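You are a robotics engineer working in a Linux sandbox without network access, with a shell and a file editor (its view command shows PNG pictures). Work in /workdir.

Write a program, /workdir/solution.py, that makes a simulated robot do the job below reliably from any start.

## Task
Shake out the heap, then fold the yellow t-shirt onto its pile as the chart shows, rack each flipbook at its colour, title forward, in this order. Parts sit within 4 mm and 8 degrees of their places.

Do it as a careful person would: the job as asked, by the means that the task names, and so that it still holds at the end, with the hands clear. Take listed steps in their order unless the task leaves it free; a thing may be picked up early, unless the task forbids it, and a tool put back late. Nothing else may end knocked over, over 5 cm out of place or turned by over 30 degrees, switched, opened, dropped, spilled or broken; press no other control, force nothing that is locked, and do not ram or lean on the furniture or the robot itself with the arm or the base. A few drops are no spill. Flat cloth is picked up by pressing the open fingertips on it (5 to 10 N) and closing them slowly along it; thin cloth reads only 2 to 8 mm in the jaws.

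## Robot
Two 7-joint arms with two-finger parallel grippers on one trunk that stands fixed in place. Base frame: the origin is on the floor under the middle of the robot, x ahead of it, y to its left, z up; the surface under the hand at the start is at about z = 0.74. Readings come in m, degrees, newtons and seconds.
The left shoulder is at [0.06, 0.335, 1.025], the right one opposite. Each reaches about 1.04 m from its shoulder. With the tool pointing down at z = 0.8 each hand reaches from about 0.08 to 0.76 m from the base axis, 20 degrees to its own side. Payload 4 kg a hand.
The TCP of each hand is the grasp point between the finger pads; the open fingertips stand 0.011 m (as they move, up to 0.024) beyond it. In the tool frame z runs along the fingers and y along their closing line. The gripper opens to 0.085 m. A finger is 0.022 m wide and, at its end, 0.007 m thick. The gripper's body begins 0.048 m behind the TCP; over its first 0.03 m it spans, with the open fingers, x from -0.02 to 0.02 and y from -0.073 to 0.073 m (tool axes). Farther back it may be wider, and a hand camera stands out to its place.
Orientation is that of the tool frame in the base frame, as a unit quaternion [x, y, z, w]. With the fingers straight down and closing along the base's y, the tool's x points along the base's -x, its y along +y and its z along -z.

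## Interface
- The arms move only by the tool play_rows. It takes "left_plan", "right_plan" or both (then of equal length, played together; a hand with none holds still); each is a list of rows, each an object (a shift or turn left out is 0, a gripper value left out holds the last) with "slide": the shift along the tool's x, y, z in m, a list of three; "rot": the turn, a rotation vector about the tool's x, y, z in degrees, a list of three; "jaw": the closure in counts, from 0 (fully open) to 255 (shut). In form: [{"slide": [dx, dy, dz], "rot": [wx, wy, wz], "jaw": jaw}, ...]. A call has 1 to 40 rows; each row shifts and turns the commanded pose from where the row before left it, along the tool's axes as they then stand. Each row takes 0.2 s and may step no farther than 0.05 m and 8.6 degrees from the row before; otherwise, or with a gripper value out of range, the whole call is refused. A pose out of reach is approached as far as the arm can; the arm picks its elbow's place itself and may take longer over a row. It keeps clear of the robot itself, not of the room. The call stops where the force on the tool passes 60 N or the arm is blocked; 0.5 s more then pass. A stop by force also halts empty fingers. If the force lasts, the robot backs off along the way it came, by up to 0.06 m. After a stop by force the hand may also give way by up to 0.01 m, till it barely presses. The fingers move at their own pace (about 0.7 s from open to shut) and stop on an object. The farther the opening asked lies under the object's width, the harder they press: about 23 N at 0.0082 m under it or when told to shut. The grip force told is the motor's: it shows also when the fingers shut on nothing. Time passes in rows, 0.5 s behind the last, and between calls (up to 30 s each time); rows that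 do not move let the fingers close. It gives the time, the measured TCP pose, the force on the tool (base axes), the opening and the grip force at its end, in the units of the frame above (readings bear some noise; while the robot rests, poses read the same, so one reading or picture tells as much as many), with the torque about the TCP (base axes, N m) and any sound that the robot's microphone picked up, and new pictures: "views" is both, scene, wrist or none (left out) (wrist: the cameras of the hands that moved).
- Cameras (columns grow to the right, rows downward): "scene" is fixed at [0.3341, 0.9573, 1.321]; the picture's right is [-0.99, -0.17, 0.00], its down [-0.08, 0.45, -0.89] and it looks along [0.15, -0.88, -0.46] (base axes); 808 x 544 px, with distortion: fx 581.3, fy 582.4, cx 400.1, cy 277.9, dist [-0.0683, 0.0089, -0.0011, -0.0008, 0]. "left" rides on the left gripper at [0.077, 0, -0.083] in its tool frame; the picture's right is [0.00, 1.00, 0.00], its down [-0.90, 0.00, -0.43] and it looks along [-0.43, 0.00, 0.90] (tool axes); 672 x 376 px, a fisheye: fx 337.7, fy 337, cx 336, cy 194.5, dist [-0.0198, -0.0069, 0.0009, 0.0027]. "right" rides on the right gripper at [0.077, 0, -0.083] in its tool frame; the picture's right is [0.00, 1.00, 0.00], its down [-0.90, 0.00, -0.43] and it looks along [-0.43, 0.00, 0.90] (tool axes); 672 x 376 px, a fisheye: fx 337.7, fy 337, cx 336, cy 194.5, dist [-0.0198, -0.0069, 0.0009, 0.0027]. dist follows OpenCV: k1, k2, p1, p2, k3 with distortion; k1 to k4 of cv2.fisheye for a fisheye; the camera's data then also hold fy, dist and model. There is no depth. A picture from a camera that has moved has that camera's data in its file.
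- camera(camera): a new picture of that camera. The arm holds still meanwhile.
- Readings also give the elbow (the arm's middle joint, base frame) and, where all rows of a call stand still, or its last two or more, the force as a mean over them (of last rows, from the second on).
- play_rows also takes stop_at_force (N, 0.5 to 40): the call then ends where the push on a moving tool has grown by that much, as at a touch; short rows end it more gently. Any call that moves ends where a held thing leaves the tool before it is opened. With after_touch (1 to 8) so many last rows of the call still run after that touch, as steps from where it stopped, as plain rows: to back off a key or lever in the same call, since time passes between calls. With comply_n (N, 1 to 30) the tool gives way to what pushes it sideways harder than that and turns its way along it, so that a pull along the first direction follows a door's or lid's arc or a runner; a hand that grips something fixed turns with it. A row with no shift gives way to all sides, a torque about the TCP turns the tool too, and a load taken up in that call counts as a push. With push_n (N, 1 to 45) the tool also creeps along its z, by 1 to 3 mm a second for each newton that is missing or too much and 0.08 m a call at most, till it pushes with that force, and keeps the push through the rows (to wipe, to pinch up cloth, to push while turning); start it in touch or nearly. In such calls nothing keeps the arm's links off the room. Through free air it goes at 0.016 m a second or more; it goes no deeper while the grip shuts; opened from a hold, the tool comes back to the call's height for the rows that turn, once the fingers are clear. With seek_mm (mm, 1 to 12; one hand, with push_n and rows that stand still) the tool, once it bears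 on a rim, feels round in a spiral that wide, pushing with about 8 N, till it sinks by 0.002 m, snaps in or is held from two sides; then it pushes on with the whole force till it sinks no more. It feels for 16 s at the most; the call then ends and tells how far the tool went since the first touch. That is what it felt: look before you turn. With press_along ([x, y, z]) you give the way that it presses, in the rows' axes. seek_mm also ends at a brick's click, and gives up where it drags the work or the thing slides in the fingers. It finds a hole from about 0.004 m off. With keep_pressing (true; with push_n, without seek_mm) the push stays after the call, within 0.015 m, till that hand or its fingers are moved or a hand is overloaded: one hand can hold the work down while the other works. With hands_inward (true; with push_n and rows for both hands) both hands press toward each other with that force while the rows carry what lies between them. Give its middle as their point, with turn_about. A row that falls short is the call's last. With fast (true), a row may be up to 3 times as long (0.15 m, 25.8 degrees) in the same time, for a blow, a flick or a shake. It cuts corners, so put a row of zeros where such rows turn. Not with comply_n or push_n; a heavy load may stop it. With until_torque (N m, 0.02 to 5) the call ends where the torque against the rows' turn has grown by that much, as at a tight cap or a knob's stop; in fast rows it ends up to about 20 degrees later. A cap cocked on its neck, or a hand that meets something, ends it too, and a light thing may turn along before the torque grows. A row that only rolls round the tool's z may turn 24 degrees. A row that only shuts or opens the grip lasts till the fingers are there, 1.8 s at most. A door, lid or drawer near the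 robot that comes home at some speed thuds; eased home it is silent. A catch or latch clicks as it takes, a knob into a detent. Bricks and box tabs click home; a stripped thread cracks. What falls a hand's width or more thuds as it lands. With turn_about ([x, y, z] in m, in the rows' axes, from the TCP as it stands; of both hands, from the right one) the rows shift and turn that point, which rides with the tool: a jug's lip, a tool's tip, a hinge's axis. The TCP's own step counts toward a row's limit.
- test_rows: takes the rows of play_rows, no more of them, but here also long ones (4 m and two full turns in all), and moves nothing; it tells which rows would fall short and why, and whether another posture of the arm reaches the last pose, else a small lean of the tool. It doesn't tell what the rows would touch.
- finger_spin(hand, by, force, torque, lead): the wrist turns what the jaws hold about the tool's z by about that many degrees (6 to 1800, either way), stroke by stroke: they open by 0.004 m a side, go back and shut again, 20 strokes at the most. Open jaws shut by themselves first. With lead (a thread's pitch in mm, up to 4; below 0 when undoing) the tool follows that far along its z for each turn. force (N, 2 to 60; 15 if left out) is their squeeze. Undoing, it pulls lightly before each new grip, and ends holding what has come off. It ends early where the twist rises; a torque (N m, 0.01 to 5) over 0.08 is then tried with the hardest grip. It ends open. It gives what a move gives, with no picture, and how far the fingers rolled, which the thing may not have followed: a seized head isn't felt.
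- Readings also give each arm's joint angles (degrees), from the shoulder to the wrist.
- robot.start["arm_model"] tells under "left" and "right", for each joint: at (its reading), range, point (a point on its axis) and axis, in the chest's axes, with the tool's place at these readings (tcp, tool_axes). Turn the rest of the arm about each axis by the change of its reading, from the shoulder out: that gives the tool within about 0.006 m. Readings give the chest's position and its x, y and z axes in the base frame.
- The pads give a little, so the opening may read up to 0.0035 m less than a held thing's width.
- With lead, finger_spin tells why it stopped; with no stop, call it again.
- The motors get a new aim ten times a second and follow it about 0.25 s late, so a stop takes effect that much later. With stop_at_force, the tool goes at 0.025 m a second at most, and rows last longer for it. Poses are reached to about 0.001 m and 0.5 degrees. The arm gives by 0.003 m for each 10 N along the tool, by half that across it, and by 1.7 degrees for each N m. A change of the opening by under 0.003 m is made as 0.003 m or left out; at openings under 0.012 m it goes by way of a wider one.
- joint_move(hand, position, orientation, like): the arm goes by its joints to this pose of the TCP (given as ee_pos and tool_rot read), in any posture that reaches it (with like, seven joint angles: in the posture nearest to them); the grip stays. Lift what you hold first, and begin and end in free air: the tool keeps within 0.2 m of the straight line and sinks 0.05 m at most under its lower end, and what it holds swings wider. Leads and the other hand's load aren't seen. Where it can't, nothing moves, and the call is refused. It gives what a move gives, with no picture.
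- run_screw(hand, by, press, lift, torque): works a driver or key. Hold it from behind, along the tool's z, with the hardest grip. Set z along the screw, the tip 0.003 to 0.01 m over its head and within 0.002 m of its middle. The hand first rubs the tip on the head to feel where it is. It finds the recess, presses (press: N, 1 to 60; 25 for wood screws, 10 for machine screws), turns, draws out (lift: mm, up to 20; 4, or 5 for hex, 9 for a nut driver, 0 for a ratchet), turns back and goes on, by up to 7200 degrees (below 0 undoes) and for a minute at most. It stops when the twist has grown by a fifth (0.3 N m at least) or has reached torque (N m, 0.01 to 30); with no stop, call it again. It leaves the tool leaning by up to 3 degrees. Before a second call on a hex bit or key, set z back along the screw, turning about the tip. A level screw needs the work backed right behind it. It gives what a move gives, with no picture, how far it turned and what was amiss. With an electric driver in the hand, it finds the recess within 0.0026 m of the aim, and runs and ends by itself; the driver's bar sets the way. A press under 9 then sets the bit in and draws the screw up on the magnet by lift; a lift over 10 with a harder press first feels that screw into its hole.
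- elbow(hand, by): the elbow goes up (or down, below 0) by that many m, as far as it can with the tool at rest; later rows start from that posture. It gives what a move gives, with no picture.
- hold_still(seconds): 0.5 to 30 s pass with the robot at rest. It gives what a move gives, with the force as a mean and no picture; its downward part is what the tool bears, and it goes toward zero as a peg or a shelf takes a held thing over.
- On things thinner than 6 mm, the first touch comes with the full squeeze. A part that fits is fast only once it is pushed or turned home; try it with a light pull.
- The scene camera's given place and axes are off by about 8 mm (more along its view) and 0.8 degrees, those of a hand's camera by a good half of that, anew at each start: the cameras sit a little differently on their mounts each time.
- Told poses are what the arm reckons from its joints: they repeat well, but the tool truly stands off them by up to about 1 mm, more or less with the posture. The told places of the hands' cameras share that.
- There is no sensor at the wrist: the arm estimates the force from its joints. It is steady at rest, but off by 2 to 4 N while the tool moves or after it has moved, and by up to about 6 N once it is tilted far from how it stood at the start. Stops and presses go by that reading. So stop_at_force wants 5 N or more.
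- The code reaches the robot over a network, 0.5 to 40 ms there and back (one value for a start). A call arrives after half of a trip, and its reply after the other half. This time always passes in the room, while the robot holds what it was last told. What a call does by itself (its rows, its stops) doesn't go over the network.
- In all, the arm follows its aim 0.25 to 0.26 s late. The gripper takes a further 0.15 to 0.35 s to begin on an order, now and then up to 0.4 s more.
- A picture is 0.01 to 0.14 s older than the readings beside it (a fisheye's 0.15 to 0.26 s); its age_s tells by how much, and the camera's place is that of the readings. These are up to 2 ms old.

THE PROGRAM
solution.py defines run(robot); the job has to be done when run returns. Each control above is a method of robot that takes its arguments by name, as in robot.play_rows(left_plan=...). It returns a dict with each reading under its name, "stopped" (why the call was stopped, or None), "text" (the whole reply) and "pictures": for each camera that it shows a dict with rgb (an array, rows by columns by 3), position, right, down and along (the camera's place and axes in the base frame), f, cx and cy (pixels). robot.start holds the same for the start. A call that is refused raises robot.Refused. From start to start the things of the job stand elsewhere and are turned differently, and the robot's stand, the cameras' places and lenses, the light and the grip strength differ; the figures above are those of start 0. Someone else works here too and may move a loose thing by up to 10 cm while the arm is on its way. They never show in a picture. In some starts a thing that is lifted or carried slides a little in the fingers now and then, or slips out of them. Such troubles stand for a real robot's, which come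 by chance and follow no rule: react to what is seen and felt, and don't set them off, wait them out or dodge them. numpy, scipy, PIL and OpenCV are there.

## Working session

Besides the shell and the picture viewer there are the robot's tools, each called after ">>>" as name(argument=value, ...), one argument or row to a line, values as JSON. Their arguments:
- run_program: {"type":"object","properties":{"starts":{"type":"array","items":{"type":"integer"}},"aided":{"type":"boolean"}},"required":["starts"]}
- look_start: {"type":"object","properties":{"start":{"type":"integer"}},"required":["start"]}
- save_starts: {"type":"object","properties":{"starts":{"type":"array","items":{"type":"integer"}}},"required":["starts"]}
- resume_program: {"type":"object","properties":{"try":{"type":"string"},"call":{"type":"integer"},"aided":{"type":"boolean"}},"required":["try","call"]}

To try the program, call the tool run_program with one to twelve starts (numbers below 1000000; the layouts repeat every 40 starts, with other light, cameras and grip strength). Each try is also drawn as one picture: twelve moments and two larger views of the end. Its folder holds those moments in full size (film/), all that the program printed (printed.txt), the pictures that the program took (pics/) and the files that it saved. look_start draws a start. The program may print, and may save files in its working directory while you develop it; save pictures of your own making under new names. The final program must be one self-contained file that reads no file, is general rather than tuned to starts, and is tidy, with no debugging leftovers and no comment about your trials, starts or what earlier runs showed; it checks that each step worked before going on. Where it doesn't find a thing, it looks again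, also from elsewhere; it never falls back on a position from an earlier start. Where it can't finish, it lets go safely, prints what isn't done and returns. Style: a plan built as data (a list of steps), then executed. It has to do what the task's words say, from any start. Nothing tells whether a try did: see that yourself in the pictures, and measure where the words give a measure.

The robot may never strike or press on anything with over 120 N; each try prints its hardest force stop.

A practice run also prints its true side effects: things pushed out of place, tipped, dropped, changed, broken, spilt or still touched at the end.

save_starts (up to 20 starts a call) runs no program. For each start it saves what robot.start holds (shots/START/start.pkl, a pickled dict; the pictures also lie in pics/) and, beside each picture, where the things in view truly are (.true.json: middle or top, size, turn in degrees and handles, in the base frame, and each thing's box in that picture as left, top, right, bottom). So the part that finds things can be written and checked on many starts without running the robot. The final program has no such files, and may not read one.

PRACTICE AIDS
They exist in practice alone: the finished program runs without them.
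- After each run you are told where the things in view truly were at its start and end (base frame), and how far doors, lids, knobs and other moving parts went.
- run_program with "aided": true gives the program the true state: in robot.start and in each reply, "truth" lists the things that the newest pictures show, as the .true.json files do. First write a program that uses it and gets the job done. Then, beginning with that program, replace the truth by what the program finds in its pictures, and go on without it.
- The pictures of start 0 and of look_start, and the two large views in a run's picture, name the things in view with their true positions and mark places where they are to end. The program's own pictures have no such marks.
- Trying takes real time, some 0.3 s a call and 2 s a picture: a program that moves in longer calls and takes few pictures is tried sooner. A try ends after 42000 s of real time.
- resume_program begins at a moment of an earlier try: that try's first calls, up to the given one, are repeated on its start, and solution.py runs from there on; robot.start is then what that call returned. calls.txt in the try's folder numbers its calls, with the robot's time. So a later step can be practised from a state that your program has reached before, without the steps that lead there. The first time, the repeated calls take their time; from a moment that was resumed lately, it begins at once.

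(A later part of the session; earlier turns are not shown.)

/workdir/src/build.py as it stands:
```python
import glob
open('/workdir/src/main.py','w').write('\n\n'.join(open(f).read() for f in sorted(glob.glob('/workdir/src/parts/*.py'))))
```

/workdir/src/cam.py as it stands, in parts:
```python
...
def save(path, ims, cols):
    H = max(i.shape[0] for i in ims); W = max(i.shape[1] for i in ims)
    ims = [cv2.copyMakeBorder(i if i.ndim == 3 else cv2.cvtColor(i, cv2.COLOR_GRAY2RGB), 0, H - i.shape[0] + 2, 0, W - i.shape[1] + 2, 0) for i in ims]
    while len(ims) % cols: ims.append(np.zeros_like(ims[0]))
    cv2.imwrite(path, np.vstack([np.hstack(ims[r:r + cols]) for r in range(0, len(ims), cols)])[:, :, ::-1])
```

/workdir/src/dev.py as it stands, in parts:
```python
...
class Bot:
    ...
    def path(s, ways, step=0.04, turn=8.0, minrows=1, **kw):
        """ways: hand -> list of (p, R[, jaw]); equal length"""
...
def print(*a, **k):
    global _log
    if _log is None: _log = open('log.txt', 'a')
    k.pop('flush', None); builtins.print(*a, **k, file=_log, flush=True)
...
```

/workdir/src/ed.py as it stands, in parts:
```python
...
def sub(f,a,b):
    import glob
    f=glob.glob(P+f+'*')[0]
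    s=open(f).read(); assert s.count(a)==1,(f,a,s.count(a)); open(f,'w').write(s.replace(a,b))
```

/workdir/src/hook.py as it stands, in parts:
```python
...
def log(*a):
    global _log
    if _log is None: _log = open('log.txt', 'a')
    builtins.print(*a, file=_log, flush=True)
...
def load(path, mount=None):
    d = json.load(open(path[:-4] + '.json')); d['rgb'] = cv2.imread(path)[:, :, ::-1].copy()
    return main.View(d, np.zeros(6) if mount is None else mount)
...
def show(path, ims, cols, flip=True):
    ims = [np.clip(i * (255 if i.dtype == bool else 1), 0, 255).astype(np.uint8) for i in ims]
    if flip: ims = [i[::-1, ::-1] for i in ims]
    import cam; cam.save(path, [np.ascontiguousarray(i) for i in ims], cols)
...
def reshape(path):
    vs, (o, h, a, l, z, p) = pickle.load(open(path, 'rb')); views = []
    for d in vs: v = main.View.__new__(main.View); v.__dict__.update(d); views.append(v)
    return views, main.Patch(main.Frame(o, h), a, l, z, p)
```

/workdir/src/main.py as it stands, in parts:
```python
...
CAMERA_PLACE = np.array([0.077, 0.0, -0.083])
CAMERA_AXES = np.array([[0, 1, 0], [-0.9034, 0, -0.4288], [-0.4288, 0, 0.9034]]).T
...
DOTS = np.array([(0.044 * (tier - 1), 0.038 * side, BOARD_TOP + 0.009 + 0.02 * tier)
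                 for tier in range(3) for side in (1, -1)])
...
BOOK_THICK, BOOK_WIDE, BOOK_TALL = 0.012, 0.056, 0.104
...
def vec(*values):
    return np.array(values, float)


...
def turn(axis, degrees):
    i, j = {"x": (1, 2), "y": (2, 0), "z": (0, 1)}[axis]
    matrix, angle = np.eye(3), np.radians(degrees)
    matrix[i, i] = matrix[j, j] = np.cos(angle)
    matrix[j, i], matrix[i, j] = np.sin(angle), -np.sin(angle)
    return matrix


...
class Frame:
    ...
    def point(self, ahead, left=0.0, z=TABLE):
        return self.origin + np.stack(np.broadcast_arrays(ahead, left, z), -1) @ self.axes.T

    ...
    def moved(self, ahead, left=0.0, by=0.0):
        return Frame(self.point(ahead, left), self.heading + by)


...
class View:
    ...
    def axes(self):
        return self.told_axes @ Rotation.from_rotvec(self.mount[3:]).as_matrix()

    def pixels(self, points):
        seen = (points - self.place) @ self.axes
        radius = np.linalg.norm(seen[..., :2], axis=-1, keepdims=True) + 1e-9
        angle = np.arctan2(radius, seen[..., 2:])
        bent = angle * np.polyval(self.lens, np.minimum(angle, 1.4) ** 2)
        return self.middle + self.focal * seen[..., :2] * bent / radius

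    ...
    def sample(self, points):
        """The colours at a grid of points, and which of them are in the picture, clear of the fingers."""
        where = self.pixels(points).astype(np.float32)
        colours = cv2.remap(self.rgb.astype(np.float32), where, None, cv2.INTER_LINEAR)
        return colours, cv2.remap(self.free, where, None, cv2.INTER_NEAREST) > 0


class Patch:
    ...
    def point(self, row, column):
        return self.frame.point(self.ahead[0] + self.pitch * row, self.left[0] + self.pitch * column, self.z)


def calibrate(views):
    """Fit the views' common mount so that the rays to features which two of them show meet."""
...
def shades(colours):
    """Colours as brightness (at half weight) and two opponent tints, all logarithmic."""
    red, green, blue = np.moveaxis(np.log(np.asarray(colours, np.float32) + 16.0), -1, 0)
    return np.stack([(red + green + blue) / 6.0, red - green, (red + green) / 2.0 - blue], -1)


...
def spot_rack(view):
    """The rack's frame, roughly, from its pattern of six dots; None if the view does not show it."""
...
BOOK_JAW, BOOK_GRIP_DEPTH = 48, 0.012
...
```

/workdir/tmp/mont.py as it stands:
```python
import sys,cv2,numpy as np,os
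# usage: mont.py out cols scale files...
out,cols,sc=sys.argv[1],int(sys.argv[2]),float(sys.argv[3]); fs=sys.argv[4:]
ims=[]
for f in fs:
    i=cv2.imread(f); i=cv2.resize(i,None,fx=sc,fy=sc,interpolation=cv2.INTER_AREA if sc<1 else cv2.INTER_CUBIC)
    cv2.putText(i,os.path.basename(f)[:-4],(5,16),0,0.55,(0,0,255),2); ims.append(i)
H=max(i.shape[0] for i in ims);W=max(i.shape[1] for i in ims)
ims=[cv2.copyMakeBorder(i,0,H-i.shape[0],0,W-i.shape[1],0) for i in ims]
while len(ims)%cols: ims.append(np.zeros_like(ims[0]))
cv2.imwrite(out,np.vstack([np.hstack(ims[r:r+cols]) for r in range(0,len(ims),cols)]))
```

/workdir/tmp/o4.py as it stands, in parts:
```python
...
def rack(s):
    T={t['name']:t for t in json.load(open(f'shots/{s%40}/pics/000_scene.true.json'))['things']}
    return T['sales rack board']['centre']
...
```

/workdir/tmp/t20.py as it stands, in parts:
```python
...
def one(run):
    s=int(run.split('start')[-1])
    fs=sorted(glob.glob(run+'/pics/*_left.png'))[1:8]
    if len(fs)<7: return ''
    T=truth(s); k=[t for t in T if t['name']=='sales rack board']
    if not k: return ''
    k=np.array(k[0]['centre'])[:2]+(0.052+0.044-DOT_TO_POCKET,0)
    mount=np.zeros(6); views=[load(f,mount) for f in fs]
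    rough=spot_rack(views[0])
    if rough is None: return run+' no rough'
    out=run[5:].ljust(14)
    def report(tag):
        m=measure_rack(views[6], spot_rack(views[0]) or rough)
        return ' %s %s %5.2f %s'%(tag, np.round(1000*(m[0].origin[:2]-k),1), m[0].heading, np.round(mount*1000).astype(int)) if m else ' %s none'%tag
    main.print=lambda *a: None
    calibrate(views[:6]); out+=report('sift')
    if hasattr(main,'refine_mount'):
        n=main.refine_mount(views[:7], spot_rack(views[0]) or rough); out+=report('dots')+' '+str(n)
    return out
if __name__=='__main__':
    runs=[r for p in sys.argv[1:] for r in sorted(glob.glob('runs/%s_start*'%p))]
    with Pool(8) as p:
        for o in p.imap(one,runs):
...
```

```bash
cd /workdir; cp -r src/parts tmp/parts_026; cd src; cat ed.py; python3 - <<'EOF'
from ed import sub
sub('40','''def measure_rack(view, rack):
    """The rack's exact frame and its dots' colours (None where one is hidden), or None."""
    places, colours = {}, [None] * len(DOTS)
''','''def measure_dots(view, rack):
    """The places, by their numbers, and the colours (None where one is hidden) of the rack's dots."""
    places, colours = {}, [None] * len(DOTS)
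''')
sub('40','''            places[i], colours[i] = patch.point(*ndimage.center_of_mass(inside))[:2], colour
    if len(places) < 4:
        return None
    model, found = DOTS[list(places)], np.array(list(places.values()))
''','''            places[i], colours[i] = patch.point(*ndimage.center_of_mass(inside)), colour
    return places, colours


def refine_mount(views, rack):
    """Adjust the views' common mount so that they all show the rack's dots in the same places."""
    mount, first = views[0].mount, views[0].mount.copy()
    seen = [(view, DOTS[i], view.pixels(place)) for view in views for i, place in measure_dots(view, rack)[0].items()]

    def misses(change):
        mount[:] = first + change[:6] * MOUNT_ERROR
        frame = rack.moved(*change[6:] * (0.005, 0.005, 1.0))
        return np.concatenate([change, *(view.pixels(frame.point(*dot)) - pixel for view, dot, pixel in seen)])

    fit = least_squares(misses, np.zeros(9), loss="soft_l1")
    misses(fit.x)
    return len(seen), np.round(np.sqrt(np.mean(fit.fun[9:] ** 2)), 2)


def measure_rack(view, rack):
    """The rack's exact frame and its dots' colours, or None."""
    places, colours = measure_dots(view, rack)
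    if len(places) < 4:
        return None
    model, found = DOTS[list(places)], np.array(list(places.values()))[:, :2]
''')
sub('20','''    expected = np.repeat([0.003, 0.005], 3)

    def misses(scaled):
        mount[:] = scaled * expected
''','''
    def misses(scaled):
        mount[:] = scaled * MOUNT_ERROR
''')
sub('00','''FINGER_IN_PICTURE =''','''MOUNT_ERROR = np.repeat([0.003, 0.005], 3)     # the usual shift and turn of a camera from its told place
FINGER_IN_PICTURE =''')
EOF
python3 build.py; cd ..; python3 - <<'EOF'
s=open('tmp/t20.py').read()
s=s.replace("""    calibrate(views[:6]); out+=report('sift')
""","""    if os.path.exists(run+'/sift.npy'): mount[:]=np.load(run+'/sift.npy')
    else: calibrate(views[:6]); np.save(run+'/sift.npy',mount)
    out+=report('sift')
""").replace("""+' '+str(n)
""","""+' '+str(n)
        mount[:]=0
        for _ in range(2): n=main.refine_mount(views[:7], spot_rack(views[0]) or rough)
        out+=report('only')+' '+str(n)
""").replace("Pool(8)","Pool(2)").replace("    def report(tag):\n        m=measure_rack(views[6], spot_rack(views[0]) or rough)","    def report(tag):\n        m=measure_rack(views[6], rough)").replace("spot_rack(views[0]) or rough)","rough)")
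open('tmp/t20.py','w').write(s)
EOF
time python3 tmp/t20.py 026 025 2>&1 | sed 's/np.float64//g' | tail -30
```

```text
P='/workdir/src/parts/'
def sub(f,a,b):
    import glob
    f=glob.glob(P+f+'*')[0]
    s=open(f).read(); assert s.count(a)==1,(f,a,s.count(a)); open(f,'w').write(s.replace(a,b))
026_start48    sift [1.  1.2] -0.09 [0 3 0 8 5 0] dots [1. 1.] -0.02 [ 0  3 -1  6  6  0] (42, (0.16)) only [1.  1.1]  0.12 [ 0  2 -1  5  6 -2] (42, (0.16))
026_start51    sift [0.4 1.3] -0.37 [ -1   3 -12   6   3   4] dots [-0.7  1.1] -0.07 [-2  3 -8  4  8  2] (42, (0.27)) only [-0.8  1.3]  0.18 [-2  2 -7  1  8 -3] (42, (0.26))
026_start54    sift [-0.7  0.8] -0.39 [ 0  0 -3  5  1  8] dots [-1.5  0.7] -0.33 [-1  1 -2  4  3  8] (42, (0.2)) only [-1.5  0.8] -0.05 [-1  1 -2  4  4  3] (42, (0.22))
026_start59    sift [0.3 1.5] -0.32 [ 5 -1 -4 -1  6 -3] dots [0.2 1.3] -0.23 [ 5 -2 -3 -2  8 -4] (42, (0.18)) only [0.2 1.3] -0.28 [ 5 -2 -3 -2  9 -4] (42, (0.18))
026_start60    sift [0.5 0.8] -0.20 [ 1  1 -6 -3 -2 10] dots [0.7 0.6] -0.20 [ 1  1 -7 -3 -1 10] (42, (0.17)) only [0.6 0.7] -0.01 [ 0  0 -7 -4  1  7] (42, (0.18))
026_start61    sift [1.5 3.8]  0.01 [ 1  5 -6  9 -1 -2] dots [0.5 2.6]  0.20 [ 0  3  1  4  4 -4] (42, (0.41)) only [0.5 2.8]  0.33 [ 0  3  1  1  5 -6] (42, (0.4))
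runs/026_start64 no rough
026_start65    sift [1.4 0.9] -0.10 [ 0  3  1 -5  6  0] dots [1.3 0.7] -0.13 [ 0  2  1 -6  8  0] (42, (0.16)) only [1.2 0.7] -0.16 [-1  2  1 -6  8  1] (42, (0.16))
026_start71    sift [-0.9 -1.1] -0.14 [-2  4 -8  2 -2 -1] dots [-1.  -1.2] -0.12 [-2  4 -7  2  1  0] (42, (0.17)) only [-1.  -1.2] -0.03 [-3  4 -7  2  2 -1] (42, (0.17))
026_start73    sift [-0.3  1.4] -0.20 [-2  0  8 -2  3  6] dots [-0.6  1.1] -0.12 [-2  0  9 -4  6  6] (42, (0.18)) only [-0.6  1.2] -0.01 [-2  0  9 -5  6  4] (42, (0.18))
026_start74    sift [ 1.6 -0.1] -0.21 [-1  6 -4 -5 -5 -8] dots [ 1.8 -0.4] -0.16 [-1  5 -5 -7 -4 -8] (42, (0.21)) only [ 1.9 -0.5] -0.28 [-1  5 -5 -6 -3 -6] (42, (0.22))
026_start77    sift none dots none (6, (1.28)) only none (7, (0.79))
025_start10    sift [0.9 1.3] -0.15 [ 2  1 -7  0  4 -4] dots [0.9 1. ] -0.10 [ 1  0 -6 -1  5 -4] (42, (0.15)) only [0.8 0.9] -0.28 [ 1  0 -6 -2  5 -1] (42, (0.15))
025_start12    sift [-0.7  0.7] -0.16 [ 2  3 -2  2  4  0] dots [-0.9  0.5] -0.13 [ 2  4 -2  2  6  0] (42, (0.18)) only [-0.9  0.5] -0.12 [ 2  3 -2  1  6  0] (42, (0.17))
025_start15    sift [-1.2  0.7] -0.13 [ 1  2  5 -2 -1  5] dots [-0.8  0.4] -0.18 [ 1  1  1 -3  0  4] (42, (0.22)) only [-0.8  0.6]  0.02 [ 0  1  1 -4  1  1] (42, (0.23))
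025_start21    sift [0.9 0.4] -0.06 [ 1 -1 -3 -6  0  5] dots [0.5 0.1] -0.11 [ 2 -1 -4 -6 -1  6] (42, (0.15)) only [0.5 0.2] -0.03 [ 2 -1 -4 -6 -1  4] (42, (0.15))
025_start26    sift [1.4 0.6] -0.19 [ 3 -6  1 -3  3  0] dots [1.4 0.5] -0.07 [ 2 -7  1 -4  5 -1] (42, (0.14)) only [1.5 0.6]  0.02 [ 2 -7  0 -4  5 -3] (42, (0.13))
025_start29    sift [-0.7 -0.3] -0.22 [ 1 -2 11 -3 -9 12] dots [-0.4  0.2] -0.01 [  2  -2   5  -2 -12  12] (42, (0.29)) only [-0.4  0.3]  0.20 [  2  -2   5  -3 -13   8] (42, (0.29))
025_start32    sift [1.1 0.5] -0.17 [ 1 -2 -3  1 -2  0] dots [1.4 0.4] -0.02 [ 0 -4 -1 -2  0 -1] (42, (0.39)) only [1.3 0.4] -0.03 [ 0 -4 -1 -3  1  0] (42, (0.38))
025_start33    sift [-0.9  0. ] -0.10 [ 4  2 -6  5  1 -7] dots [-1.  -0.2] -0.07 [ 4  1 -6  3  1 -7] (42, (0.21)) only [-1.  -0.3] -0.11 [ 4  1 -6  3  2 -6] (42, (0.21))
025_start34    sift [ 2.  -1.4] -0.30 [ 0  0 -4 -1  7  3] dots [ 1.7 -1.5] -0.24 [ 1  0 -5 -2  6  3] (42, (0.2)) only [ 1.8 -1.5] -0.17 [ 1  0 -5 -3  6  1] (42, (0.2))
025_start4     sift [-0.2 -0.8] -0.03 [ 2 -1  1  5  0 -7] dots [-1.3 -1.1] -0.06 [ 2  0  2  4  0 -7] (42, (0.25)) only [-1.3 -1.2] -0.25 [ 2  0  2  5  2 -3] (42, (0.24))
025_start5     sift [0.2 0.3] -0.20 [  5   0 -10  -3   7   1] dots [0.1 0.1] -0.12 [  5   0 -10  -3   9   0] (42, (0.18)) only [0.1 0.1] -0.06 [  4   0 -10  -3  10  -1] (42, (0.18))
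025_start9     sift [1.  0.6] -0.10 [-3 -2  2  3 -6  5] dots [1.3 0.3] -0.02 [-3 -3  1  2 -5  4] (42, (0.19)) only [1.3 0.4]  0.09 [-3 -3  1  1 -6  2] (42, (0.2))
real	1m29.302s
user	2m49.928s
sys	0m0.825s
```

```bash
cd /workdir; ls runs/026_start77/pics | head -44 | grep png | tr '\n' ' '; grep -v TRUTH runs/026_start77/log.txt | head -70 | grep "^  \|mount\|Trouble" | cut -c1-150; python3 tmp/mont.py tmp/m.png 3 0.9 $(ls runs/026_start77/pics/*_left.png | sed -n '2p;4p;8p;9p;10p;15p') $(ls runs/026_start64/pics/*_left.png | sed -n '2p;3p;4p')
```

```text
000_left.png 000_right.png 000_scene.png 004_left.png 008_left.png 012_left.png 015_left.png 019_left.png 023_left.png 027_left.png 031_left.png 035_left.png 038_left.png 042_left.png 046_left.png 050_left.png 054_left.png 058_right.png 062_right.png 065_right.png 069_right.png 073_right.png        l [0.4957 0.31   1.1524] F [0.3, -1.8, -0.4] op 0.0851 0.0 q [-14, -1, -17, 94, 1, 62, -3]
       l [0.3958 0.7934 0.9589] F [0.7, -1.8, -0.2] op 0.0851 0.0 q [-70, 58, -3, 39, -27, 105, 138]
       l [0.4273 0.7905 0.935 ] F [1.8, -2.1, -1.3] op 0.0851 0.0 q [-65, 56, -2, 45, -24, 95, 92]
       l [0.4055 0.7388 1.0016] F [-0.1, -1.2, -0.4] op 0.0851 0.1 q [-62, 24, 1, 89, -27, 57, 76]
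       l [0.4459 0.6915 0.9398] F [0.0, -1.7, 0.0] op 0.0851 0.0 q [-35, 23, 1, 104, 23, 33, -9]
       l [0.4268 0.639  0.9578] F [0.4, -1.2, 0.8] op 0.0851 0.1 q [-14, 19, 2, 123, 76, 40, -113]
left mount [ 0.0003 -0.0012 -0.008   0.0014  0.0031 -0.0072]
       l [0.4256 0.7388 0.9722] F [0.4, -1.2, -1.0] op 0.0851 0.0 q [-61, 27, 0, 90, -28, 53, 75]
       l [0.4656 0.5997 1.1518] F [0.5, -1.3, -1.8] op 0.0851 0.1 q [-46, 9, -1, 82, -18, 71, 48]
       l [0.3848 0.7764 0.9568] F [1.7, 0.4, -0.4] op 0.0851 0.0 q [-69, 60, -2, 38, -27, 110, 135]
       l [0.4066 0.7577 0.9354] F [1.1, -0.5, -0.7] op 0.0851 0.0 q [-64, 49, 3, 59, -27, 90, 96]
       l [0.3849 0.706  1.0023] F [-0.3, -0.7, -0.8] op 0.0851 0.0 q [-62, 19, 1, 97, -28, 55, 78]
       l [0.4247 0.6592 0.9403] F [-0.2, -0.4, 0.4] op 0.0851 0.1 q [-31, 19, 3, 111, 26, 32, -13]
       l [0.4064 0.6063 0.9576] F [0.1, -2.2, 0.0] op 0.0851 0.1 q [-10, 17, 2, 128, 76, 42, -117]
left mount [ 0.0007  0.0068 -0.0091  0.0254  0.0009 -0.0515]
       l [0.4045 0.7063 0.9721] F [0.0, -0.9, -1.0] op 0.0851 0.0 q [-61, 23, 0, 98, -29, 50, 78]
       r [ 0.4958 -0.3103  1.1516] F [1.2, 0.0, 1.4] op 0.0851 0.0 q [11, -2, 8, 94, 2, 62, -4]
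       r [0.3994 0.098  0.9426] F [0.5, -1.1, -2.2] op 0.0851 0.0 q [68, 60, 3, 41, 27, 108, -134]
       r [0.418  0.0746 0.9207] F [-0.2, -0.6, -1.0] op 0.0851 0.0 q [63, 48, 1, 64, 25, 84, -95]
```

View /workdir/tmp/m.png

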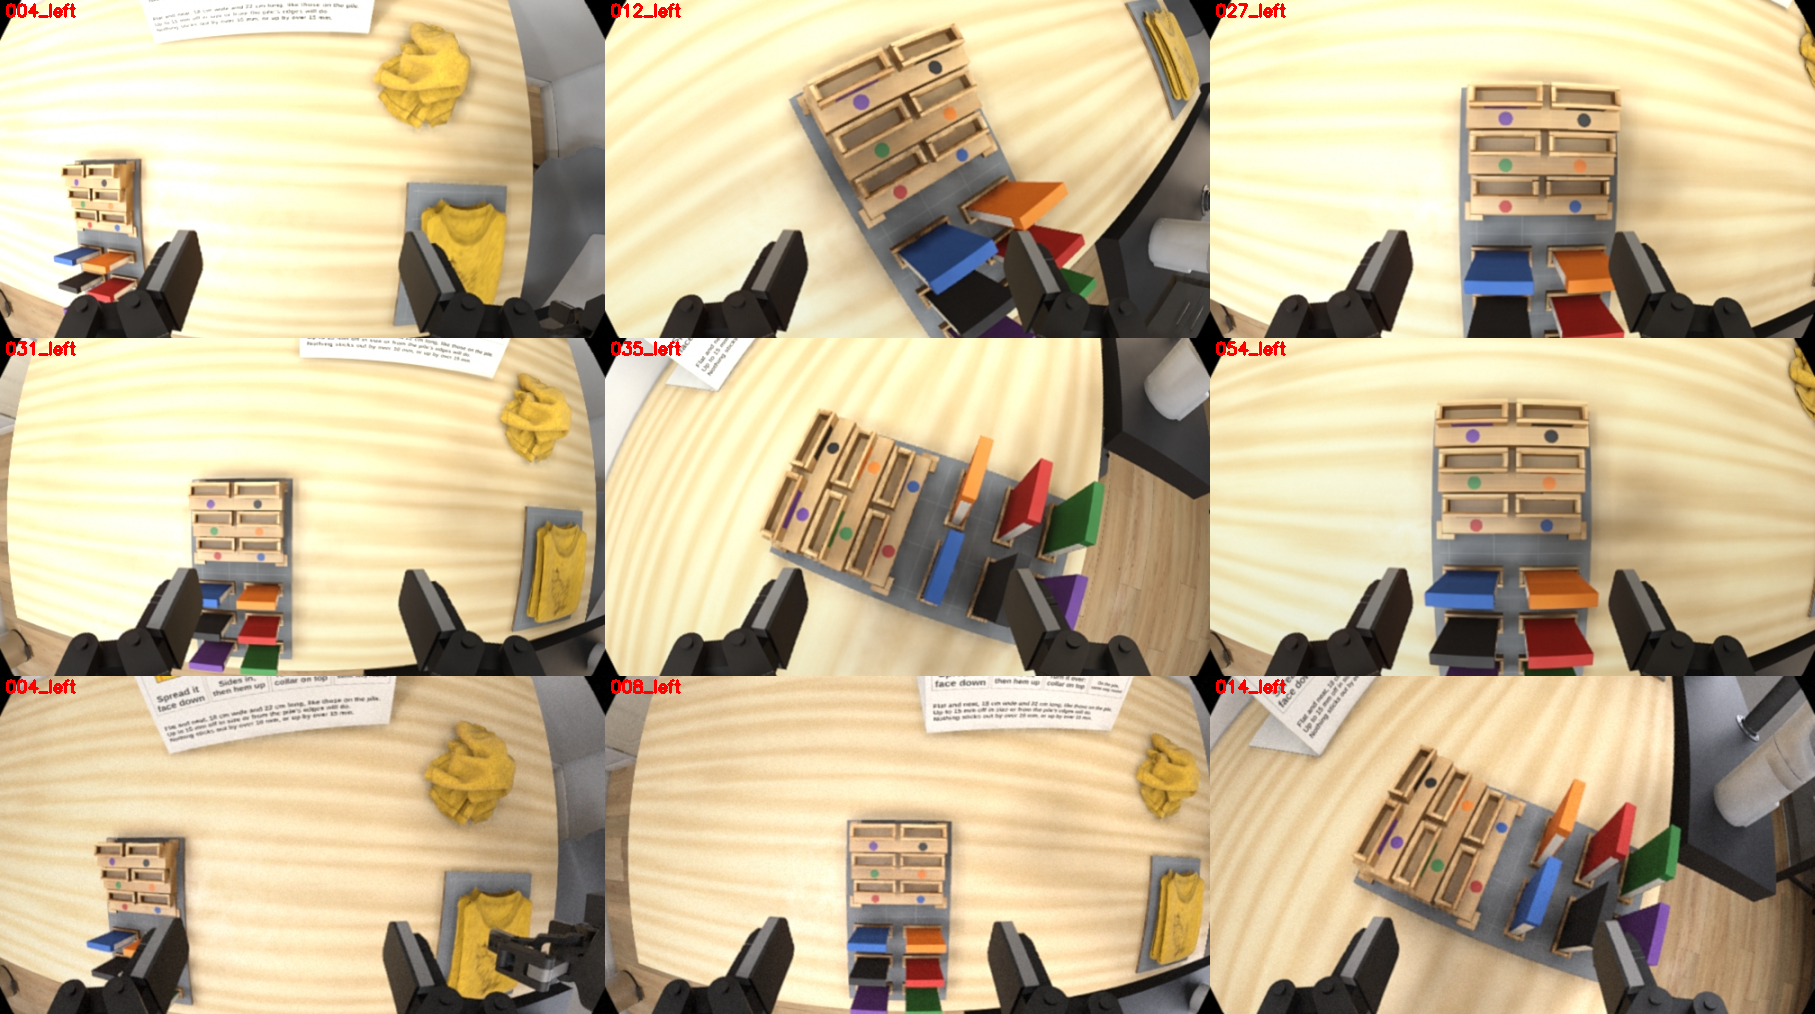

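```bash
cd /workdir; grep -n "camera" runs/021_start2/log.txt | cut -c1-100 | tail -14; ls runs/021_start2/pics/*_left.png | tail -14| tr '\n' ' '; F=$(ls runs/021_start2/pics/*_left.png); python3 tmp/mont.py tmp/m.png 3 0.95 $(echo "$F" | sed -n '11,22p')
```

```text
162:99 camera left look<look_down<is_racked<run t 162.9 real 2  
167:102 camera left look<look_down<find_standing_book<run t 166.4 real 1  
176:107 camera left look<carry_book<run t 175.1 real 1  
180:110 camera left look<carry_book<run t 180.5 real 1  
193:117 camera left look<look_down<is_racked<run t 188.8 real 1  
198:120 camera left look<look_down<find_standing_book<run t 192.2 real 1  
207:125 camera left look<carry_book<run t 201.0 real 2  
211:128 camera left look<carry_book<run t 206.1 real 2  
224:135 camera left look<look_down<is_racked<run t 214.8 real 1  
229:138 camera left look<look_down<is_racked<run t 216.8 real 1  
234:141 camera left look<look_down<is_racked<run t 218.8 real 3  
239:144 camera left look<look_down<is_racked<run t 220.8 real 2  
244:147 camera left look<look_down<is_racked<run t 222.7 real 2  
249:150 camera left look<look_down<is_racked<run t 224.7 real 2  
runs/021_start2/pics/121_left.png runs/021_start2/pics/124_left.png runs/021_start2/pics/130_left.png runs/021_start2/pics/133_left.png runs/021_start2/pics/141_left.png runs/021_start2/pics/144_left.png runs/021_start2/pics/150_left.png runs/021_start2/pics/154_left.png runs/021_start2/pics/161_left.png runs/021_start2/pics/164_left.png runs/021_start2/pics/168_left.png runs/021_start2/pics/171_left.png runs/021_start2/pics/174_left.png runs/021_start2/pics/177_left.png 
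```

View /workdir/tmp/m.png

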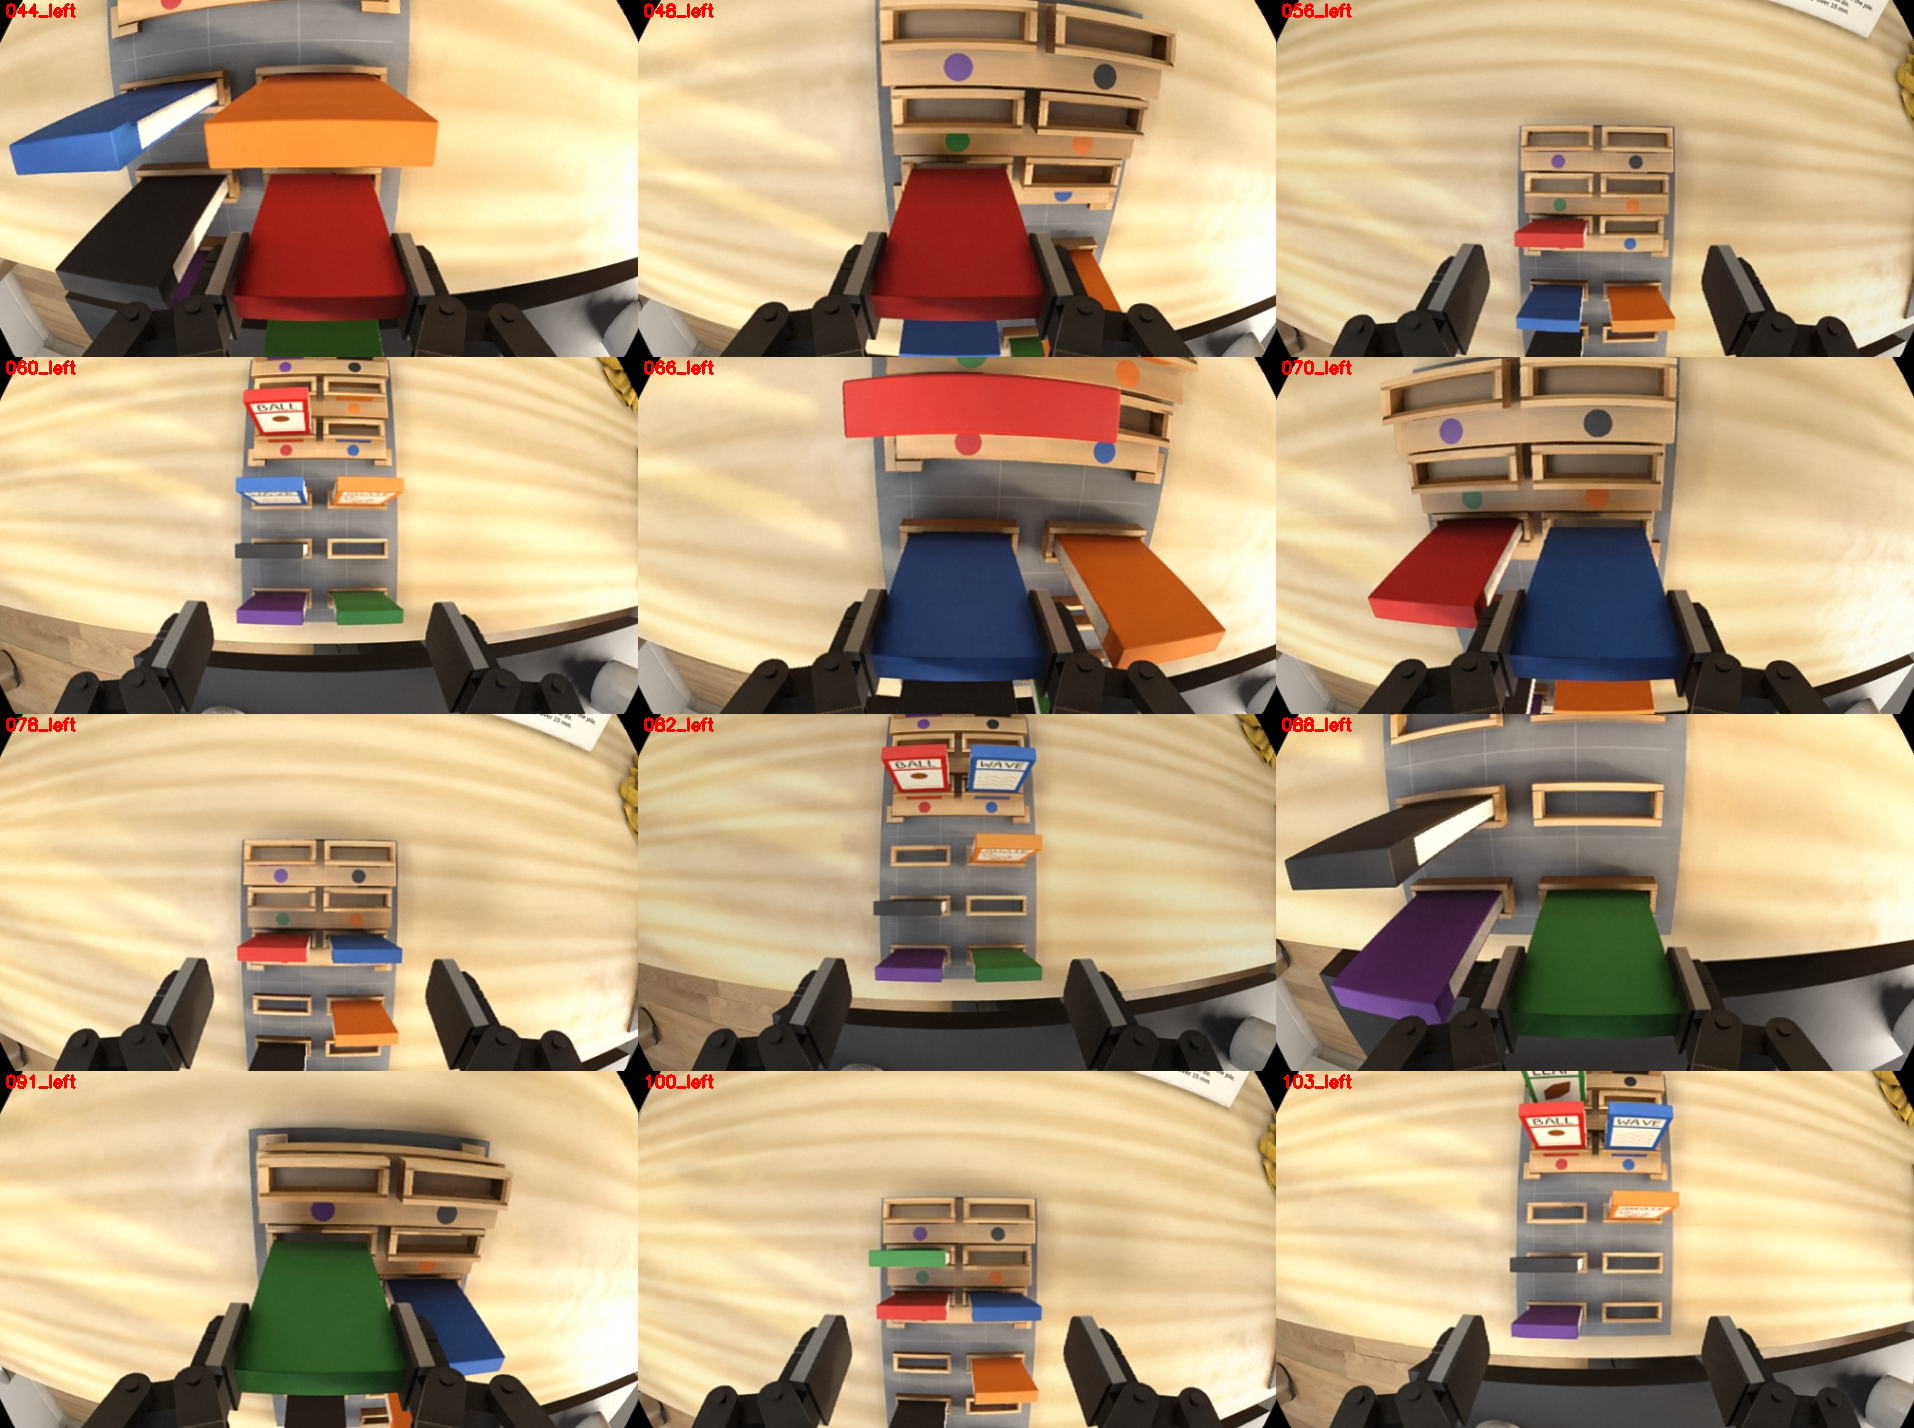

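```bash
cd /workdir/src; cat >> parts/40_findrack.py <<'EOF'


def held_book(view, place, axes):
    """The middle of a held book's foot, in the tool's frame, and how far the book is swung toward the camera."""
    along, across = np.linspace(0.003, 0.05, 16), np.linspace(-0.025, 0.025, 16)
    rim = np.array([[(up, side * BOOK_WIDE / 2) for up in along] for side in (1, -1)] + [[(0.0, y) for y in across]])
    outward = 0.0006 * np.array([(0, 1, 0), (0, -1, 0), (1, 0, 0)])[:, None, :]

    def scores(swing, length, aside):
        sin, cos, down = np.sin(np.radians(swing)), np.cos(np.radians(swing)), length - rim[..., 0]
        edges = np.stack(np.broadcast_arrays(down * sin + BOOK_THICK / 2 * cos, aside + rim[..., 1],
                                             down * cos - BOOK_THICK / 2 * sin), -1)
        outer, inner, within = (view.sample((place + (edges + by * outward) @ axes.T).reshape(len(edges), -1, 3))[0]
                                for by in (1, -1, -4))
        step = np.linalg.norm(np.sqrt(outer) - np.sqrt(inner), axis=-1).reshape(edges.shape[:-1])
        return np.log(step.mean(-1) + 0.1).mean(-1) - np.log(1.0 + shades(within).var(1).sum(-1) / 0.15 ** 2)

    best = vec(-10.0, BOOK_TALL - BOOK_GRIP_DEPTH + 0.004, 0.0)
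    for steps, counts in (((0.5, 0.002, 0.001), (60, 6, 2)), ((0.15, 0.0005, 0.0002), (8, 8, 4))):
        grid = np.meshgrid(*(step * np.arange(-count, count + 1) for step, count in zip(steps, counts)))
        tried = best + np.stack(grid, -1).reshape(-1, 3)
        score = scores(*tried.T[..., None, None])
        best = tried[score.argmax()]
    swing, length, aside = best
    print("held", best, score.max())
    return turn("y", swing) @ vec(0.0, aside, length), swing
EOF
python3 - <<'EOF'
from ed import sub
sub('70','BOOK_JAW, BOOK_GRIP_DEPTH = 48, 0.012','BOOK_JAW = 48')
sub('00','BOOK_THICK, BOOK_WIDE, BOOK_TALL = 0.012, 0.056, 0.104','BOOK_THICK, BOOK_WIDE, BOOK_TALL, BOOK_GRIP_DEPTH = 0.012, 0.056, 0.104, 0.012')
EOF
python3 build.py; cd ..; cat > tmp/t21.py <<'EOF'
import sys, glob; sys.path.insert(0,'/workdir/src')
from hook import *
import main
ims=[]
for run in ('021_start2','021_start18','021_start31','021_start37'):
    run='runs/'+run
    L=[l for l in open(run+'/log.txt') if ' camera left' in l]
    fs=sorted(glob.glob(run+'/pics/*_left.png'))[1:]
    assert len(L)==len(fs),(len(L),len(fs))
    mount=np.zeros(6); views=[load(f,mount) for f in fs[:7]]
    rough=spot_rack(views[6]) or spot_rack(views[0])
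    for _ in range(2): n=refine_mount(views,rough)
    print(run,n,mount)
    for i,(l,f) in enumerate(zip(L,fs)):
        if 'carry_book' in l and 'carry_book' in L[i-1]:
            v=load(f,mount); axes=v.told_axes@CAMERA_AXES.T; place=v.told_place-axes@CAMERA_PLACE
            t=time.time(); foot,sw=held_book(v,place,axes); 
            print('   ',f[-12:], 'lean %.1f'%np.degrees(np.arcsin(axes[0,2])), 'foot below tcp', np.round(1000*(axes@foot),1), '%.1fs'%(time.time()-t))
            R=axes@turn('y',sw); c=place+axes@foot
            P=np.array([c+R@vec(0.006,a,-b) for a,b in ((0.028,0.07),(0.028,0),(0,0),(-0.028,0),(-0.028,0.07))])
            im=cv2.resize(v.rgb,None,fx=2,fy=2,interpolation=cv2.INTER_CUBIC)
            cv2.polylines(im,[np.round((v.pixels(P)*2+0.5)*8).astype(np.int32)],False,(0,255,255),1,cv2.LINE_AA,3)
            ims.append(im[280:620,510:830])
show('tmp/m.png',ims,6,False)
EOF
python3 tmp/t21.py 2>&1 | sed 's/np.float64//g'
```

```text
runs/021_start2 (42, (0.16)) [-0.0003 -0.0012  0.0004  0.0015  0.002  -0.0025]
held [-0.35    0.094   0.0004] 1.3359869
    048_left.png lean -0.3 foot below tcp [ -1.   -0.8 -94. ] 0.4s
held [-1.3     0.095   0.0004] 0.9823699
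    070_left.png lean -0.3 foot below tcp [ -2.6  -0.6 -95. ] 0.3s
held [-1.55    0.0815  0.0004] 0.8898244
    091_left.png lean -0.2 foot below tcp [ -2.5  -0.4 -81.5] 0.3s
held [-1.2     0.08    0.0002] 0.7863492
    113_left.png lean 0.0 foot below tcp [ -1.6  -0.6 -80. ] 0.3s
held [-0.55    0.092   0.0004] 1.1429453
    133_left.png lean -0.1 foot below tcp [ -1.1   0.2 -92. ] 0.3s
held [-1.05    0.094   0.0002] 1.6777244
    154_left.png lean 0.0 foot below tcp [ -1.7  -0.1 -94. ] 0.3s
runs/021_start18 (42, (0.22)) [ 0.0055 -0.001  -0.0041 -0.0037  0.0006 -0.0007]
held [-0.5     0.0955  0.001 ] 1.4321648
    048_left.png lean -0.1 foot below tcp [ -1.   -0.7 -95.5] 0.3s
held [0.2    0.094  0.0008] 1.2854127
    070_left.png lean -0.3 foot below tcp [ -0.1  -0.6 -94. ] 0.4s
held [-0.65    0.0945  0.001 ] 1.3775674
    091_left.png lean -0.2 foot below tcp [ -1.3  -0.6 -94.5] 0.4s
held [0.15  0.093 0.001] 1.0336422
    112_left.png lean -0.1 foot below tcp [  0.1  -1.3 -93. ] 0.3s
held [-1.35    0.0925  0.0008] 1.3266352
    132_left.png lean 0.8 foot below tcp [ -0.9  -0.5 -92.5] 0.4s
held [-9.15    0.094   0.0008] 1.8446337
    153_left.png lean 8.9 foot below tcp [ -0.5  -0.6 -94. ] 0.4s
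runs/021_start31 (42, (0.34)) [ 0.0003 -0.0029  0.0057 -0.0138 -0.0064  0.0006]
held [-1.15    0.0955  0.0004] 1.2132201
    048_left.png lean -0.2 foot below tcp [ -2.2  -0.1 -95.5] 0.3s
held [ 0.65    0.0925 -0.0006] 1.1326013
    070_left.png lean -0.3 foot below tcp [  0.5   0.7 -92.5] 0.3s
held [-1.2     0.0955  0.0002] 1.0923982
    091_left.png lean -0.2 foot below tcp [ -2.3   0.3 -95.5] 0.3s
held [0.65   0.0925 0.0008] 0.83024824
    112_left.png lean -0.3 foot below tcp [  0.6  -1.  -92.5] 0.3s
held [-8.3     0.096   0.0002] 1.1582563
    133_left.png lean 7.0 foot below tcp [ -2.1  -0.4 -96. ] 0.3s
held [-9.5     0.093   0.0002] 1.3994848
    153_left.png lean 8.8 foot below tcp [ -1.2   0.  -93. ] 0.3s
runs/021_start37 (42, (0.19)) [ 0.0021  0.0008 -0.0038  0.0014  0.0054 -0.0055]
held [-1.2     0.0955  0.0002] 1.1720296
    048_left.png lean 0.2 foot below tcp [ -1.7   0.2 -95.5] 0.4s
held [-1.     0.095  0.   ] 1.1751387
    070_left.png lean 0.2 foot below tcp [ -1.3  -0.2 -95. ] 0.3s
held [-1.55    0.0955  0.0002] 1.1798697
    091_left.png lean -0.0 foot below tcp [ -2.6   0.5 -95.5] 0.4s
held [-0.5     0.0945  0.0002] 0.57326895
    112_left.png lean -0.2 foot below tcp [ -1.2   0.3 -94.5] 0.3s
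held [-1.      0.095  -0.0002] 1.2015865
    132_left.png lean -0.1 foot below tcp [ -1.8   0.1 -95. ] 0.3s
```

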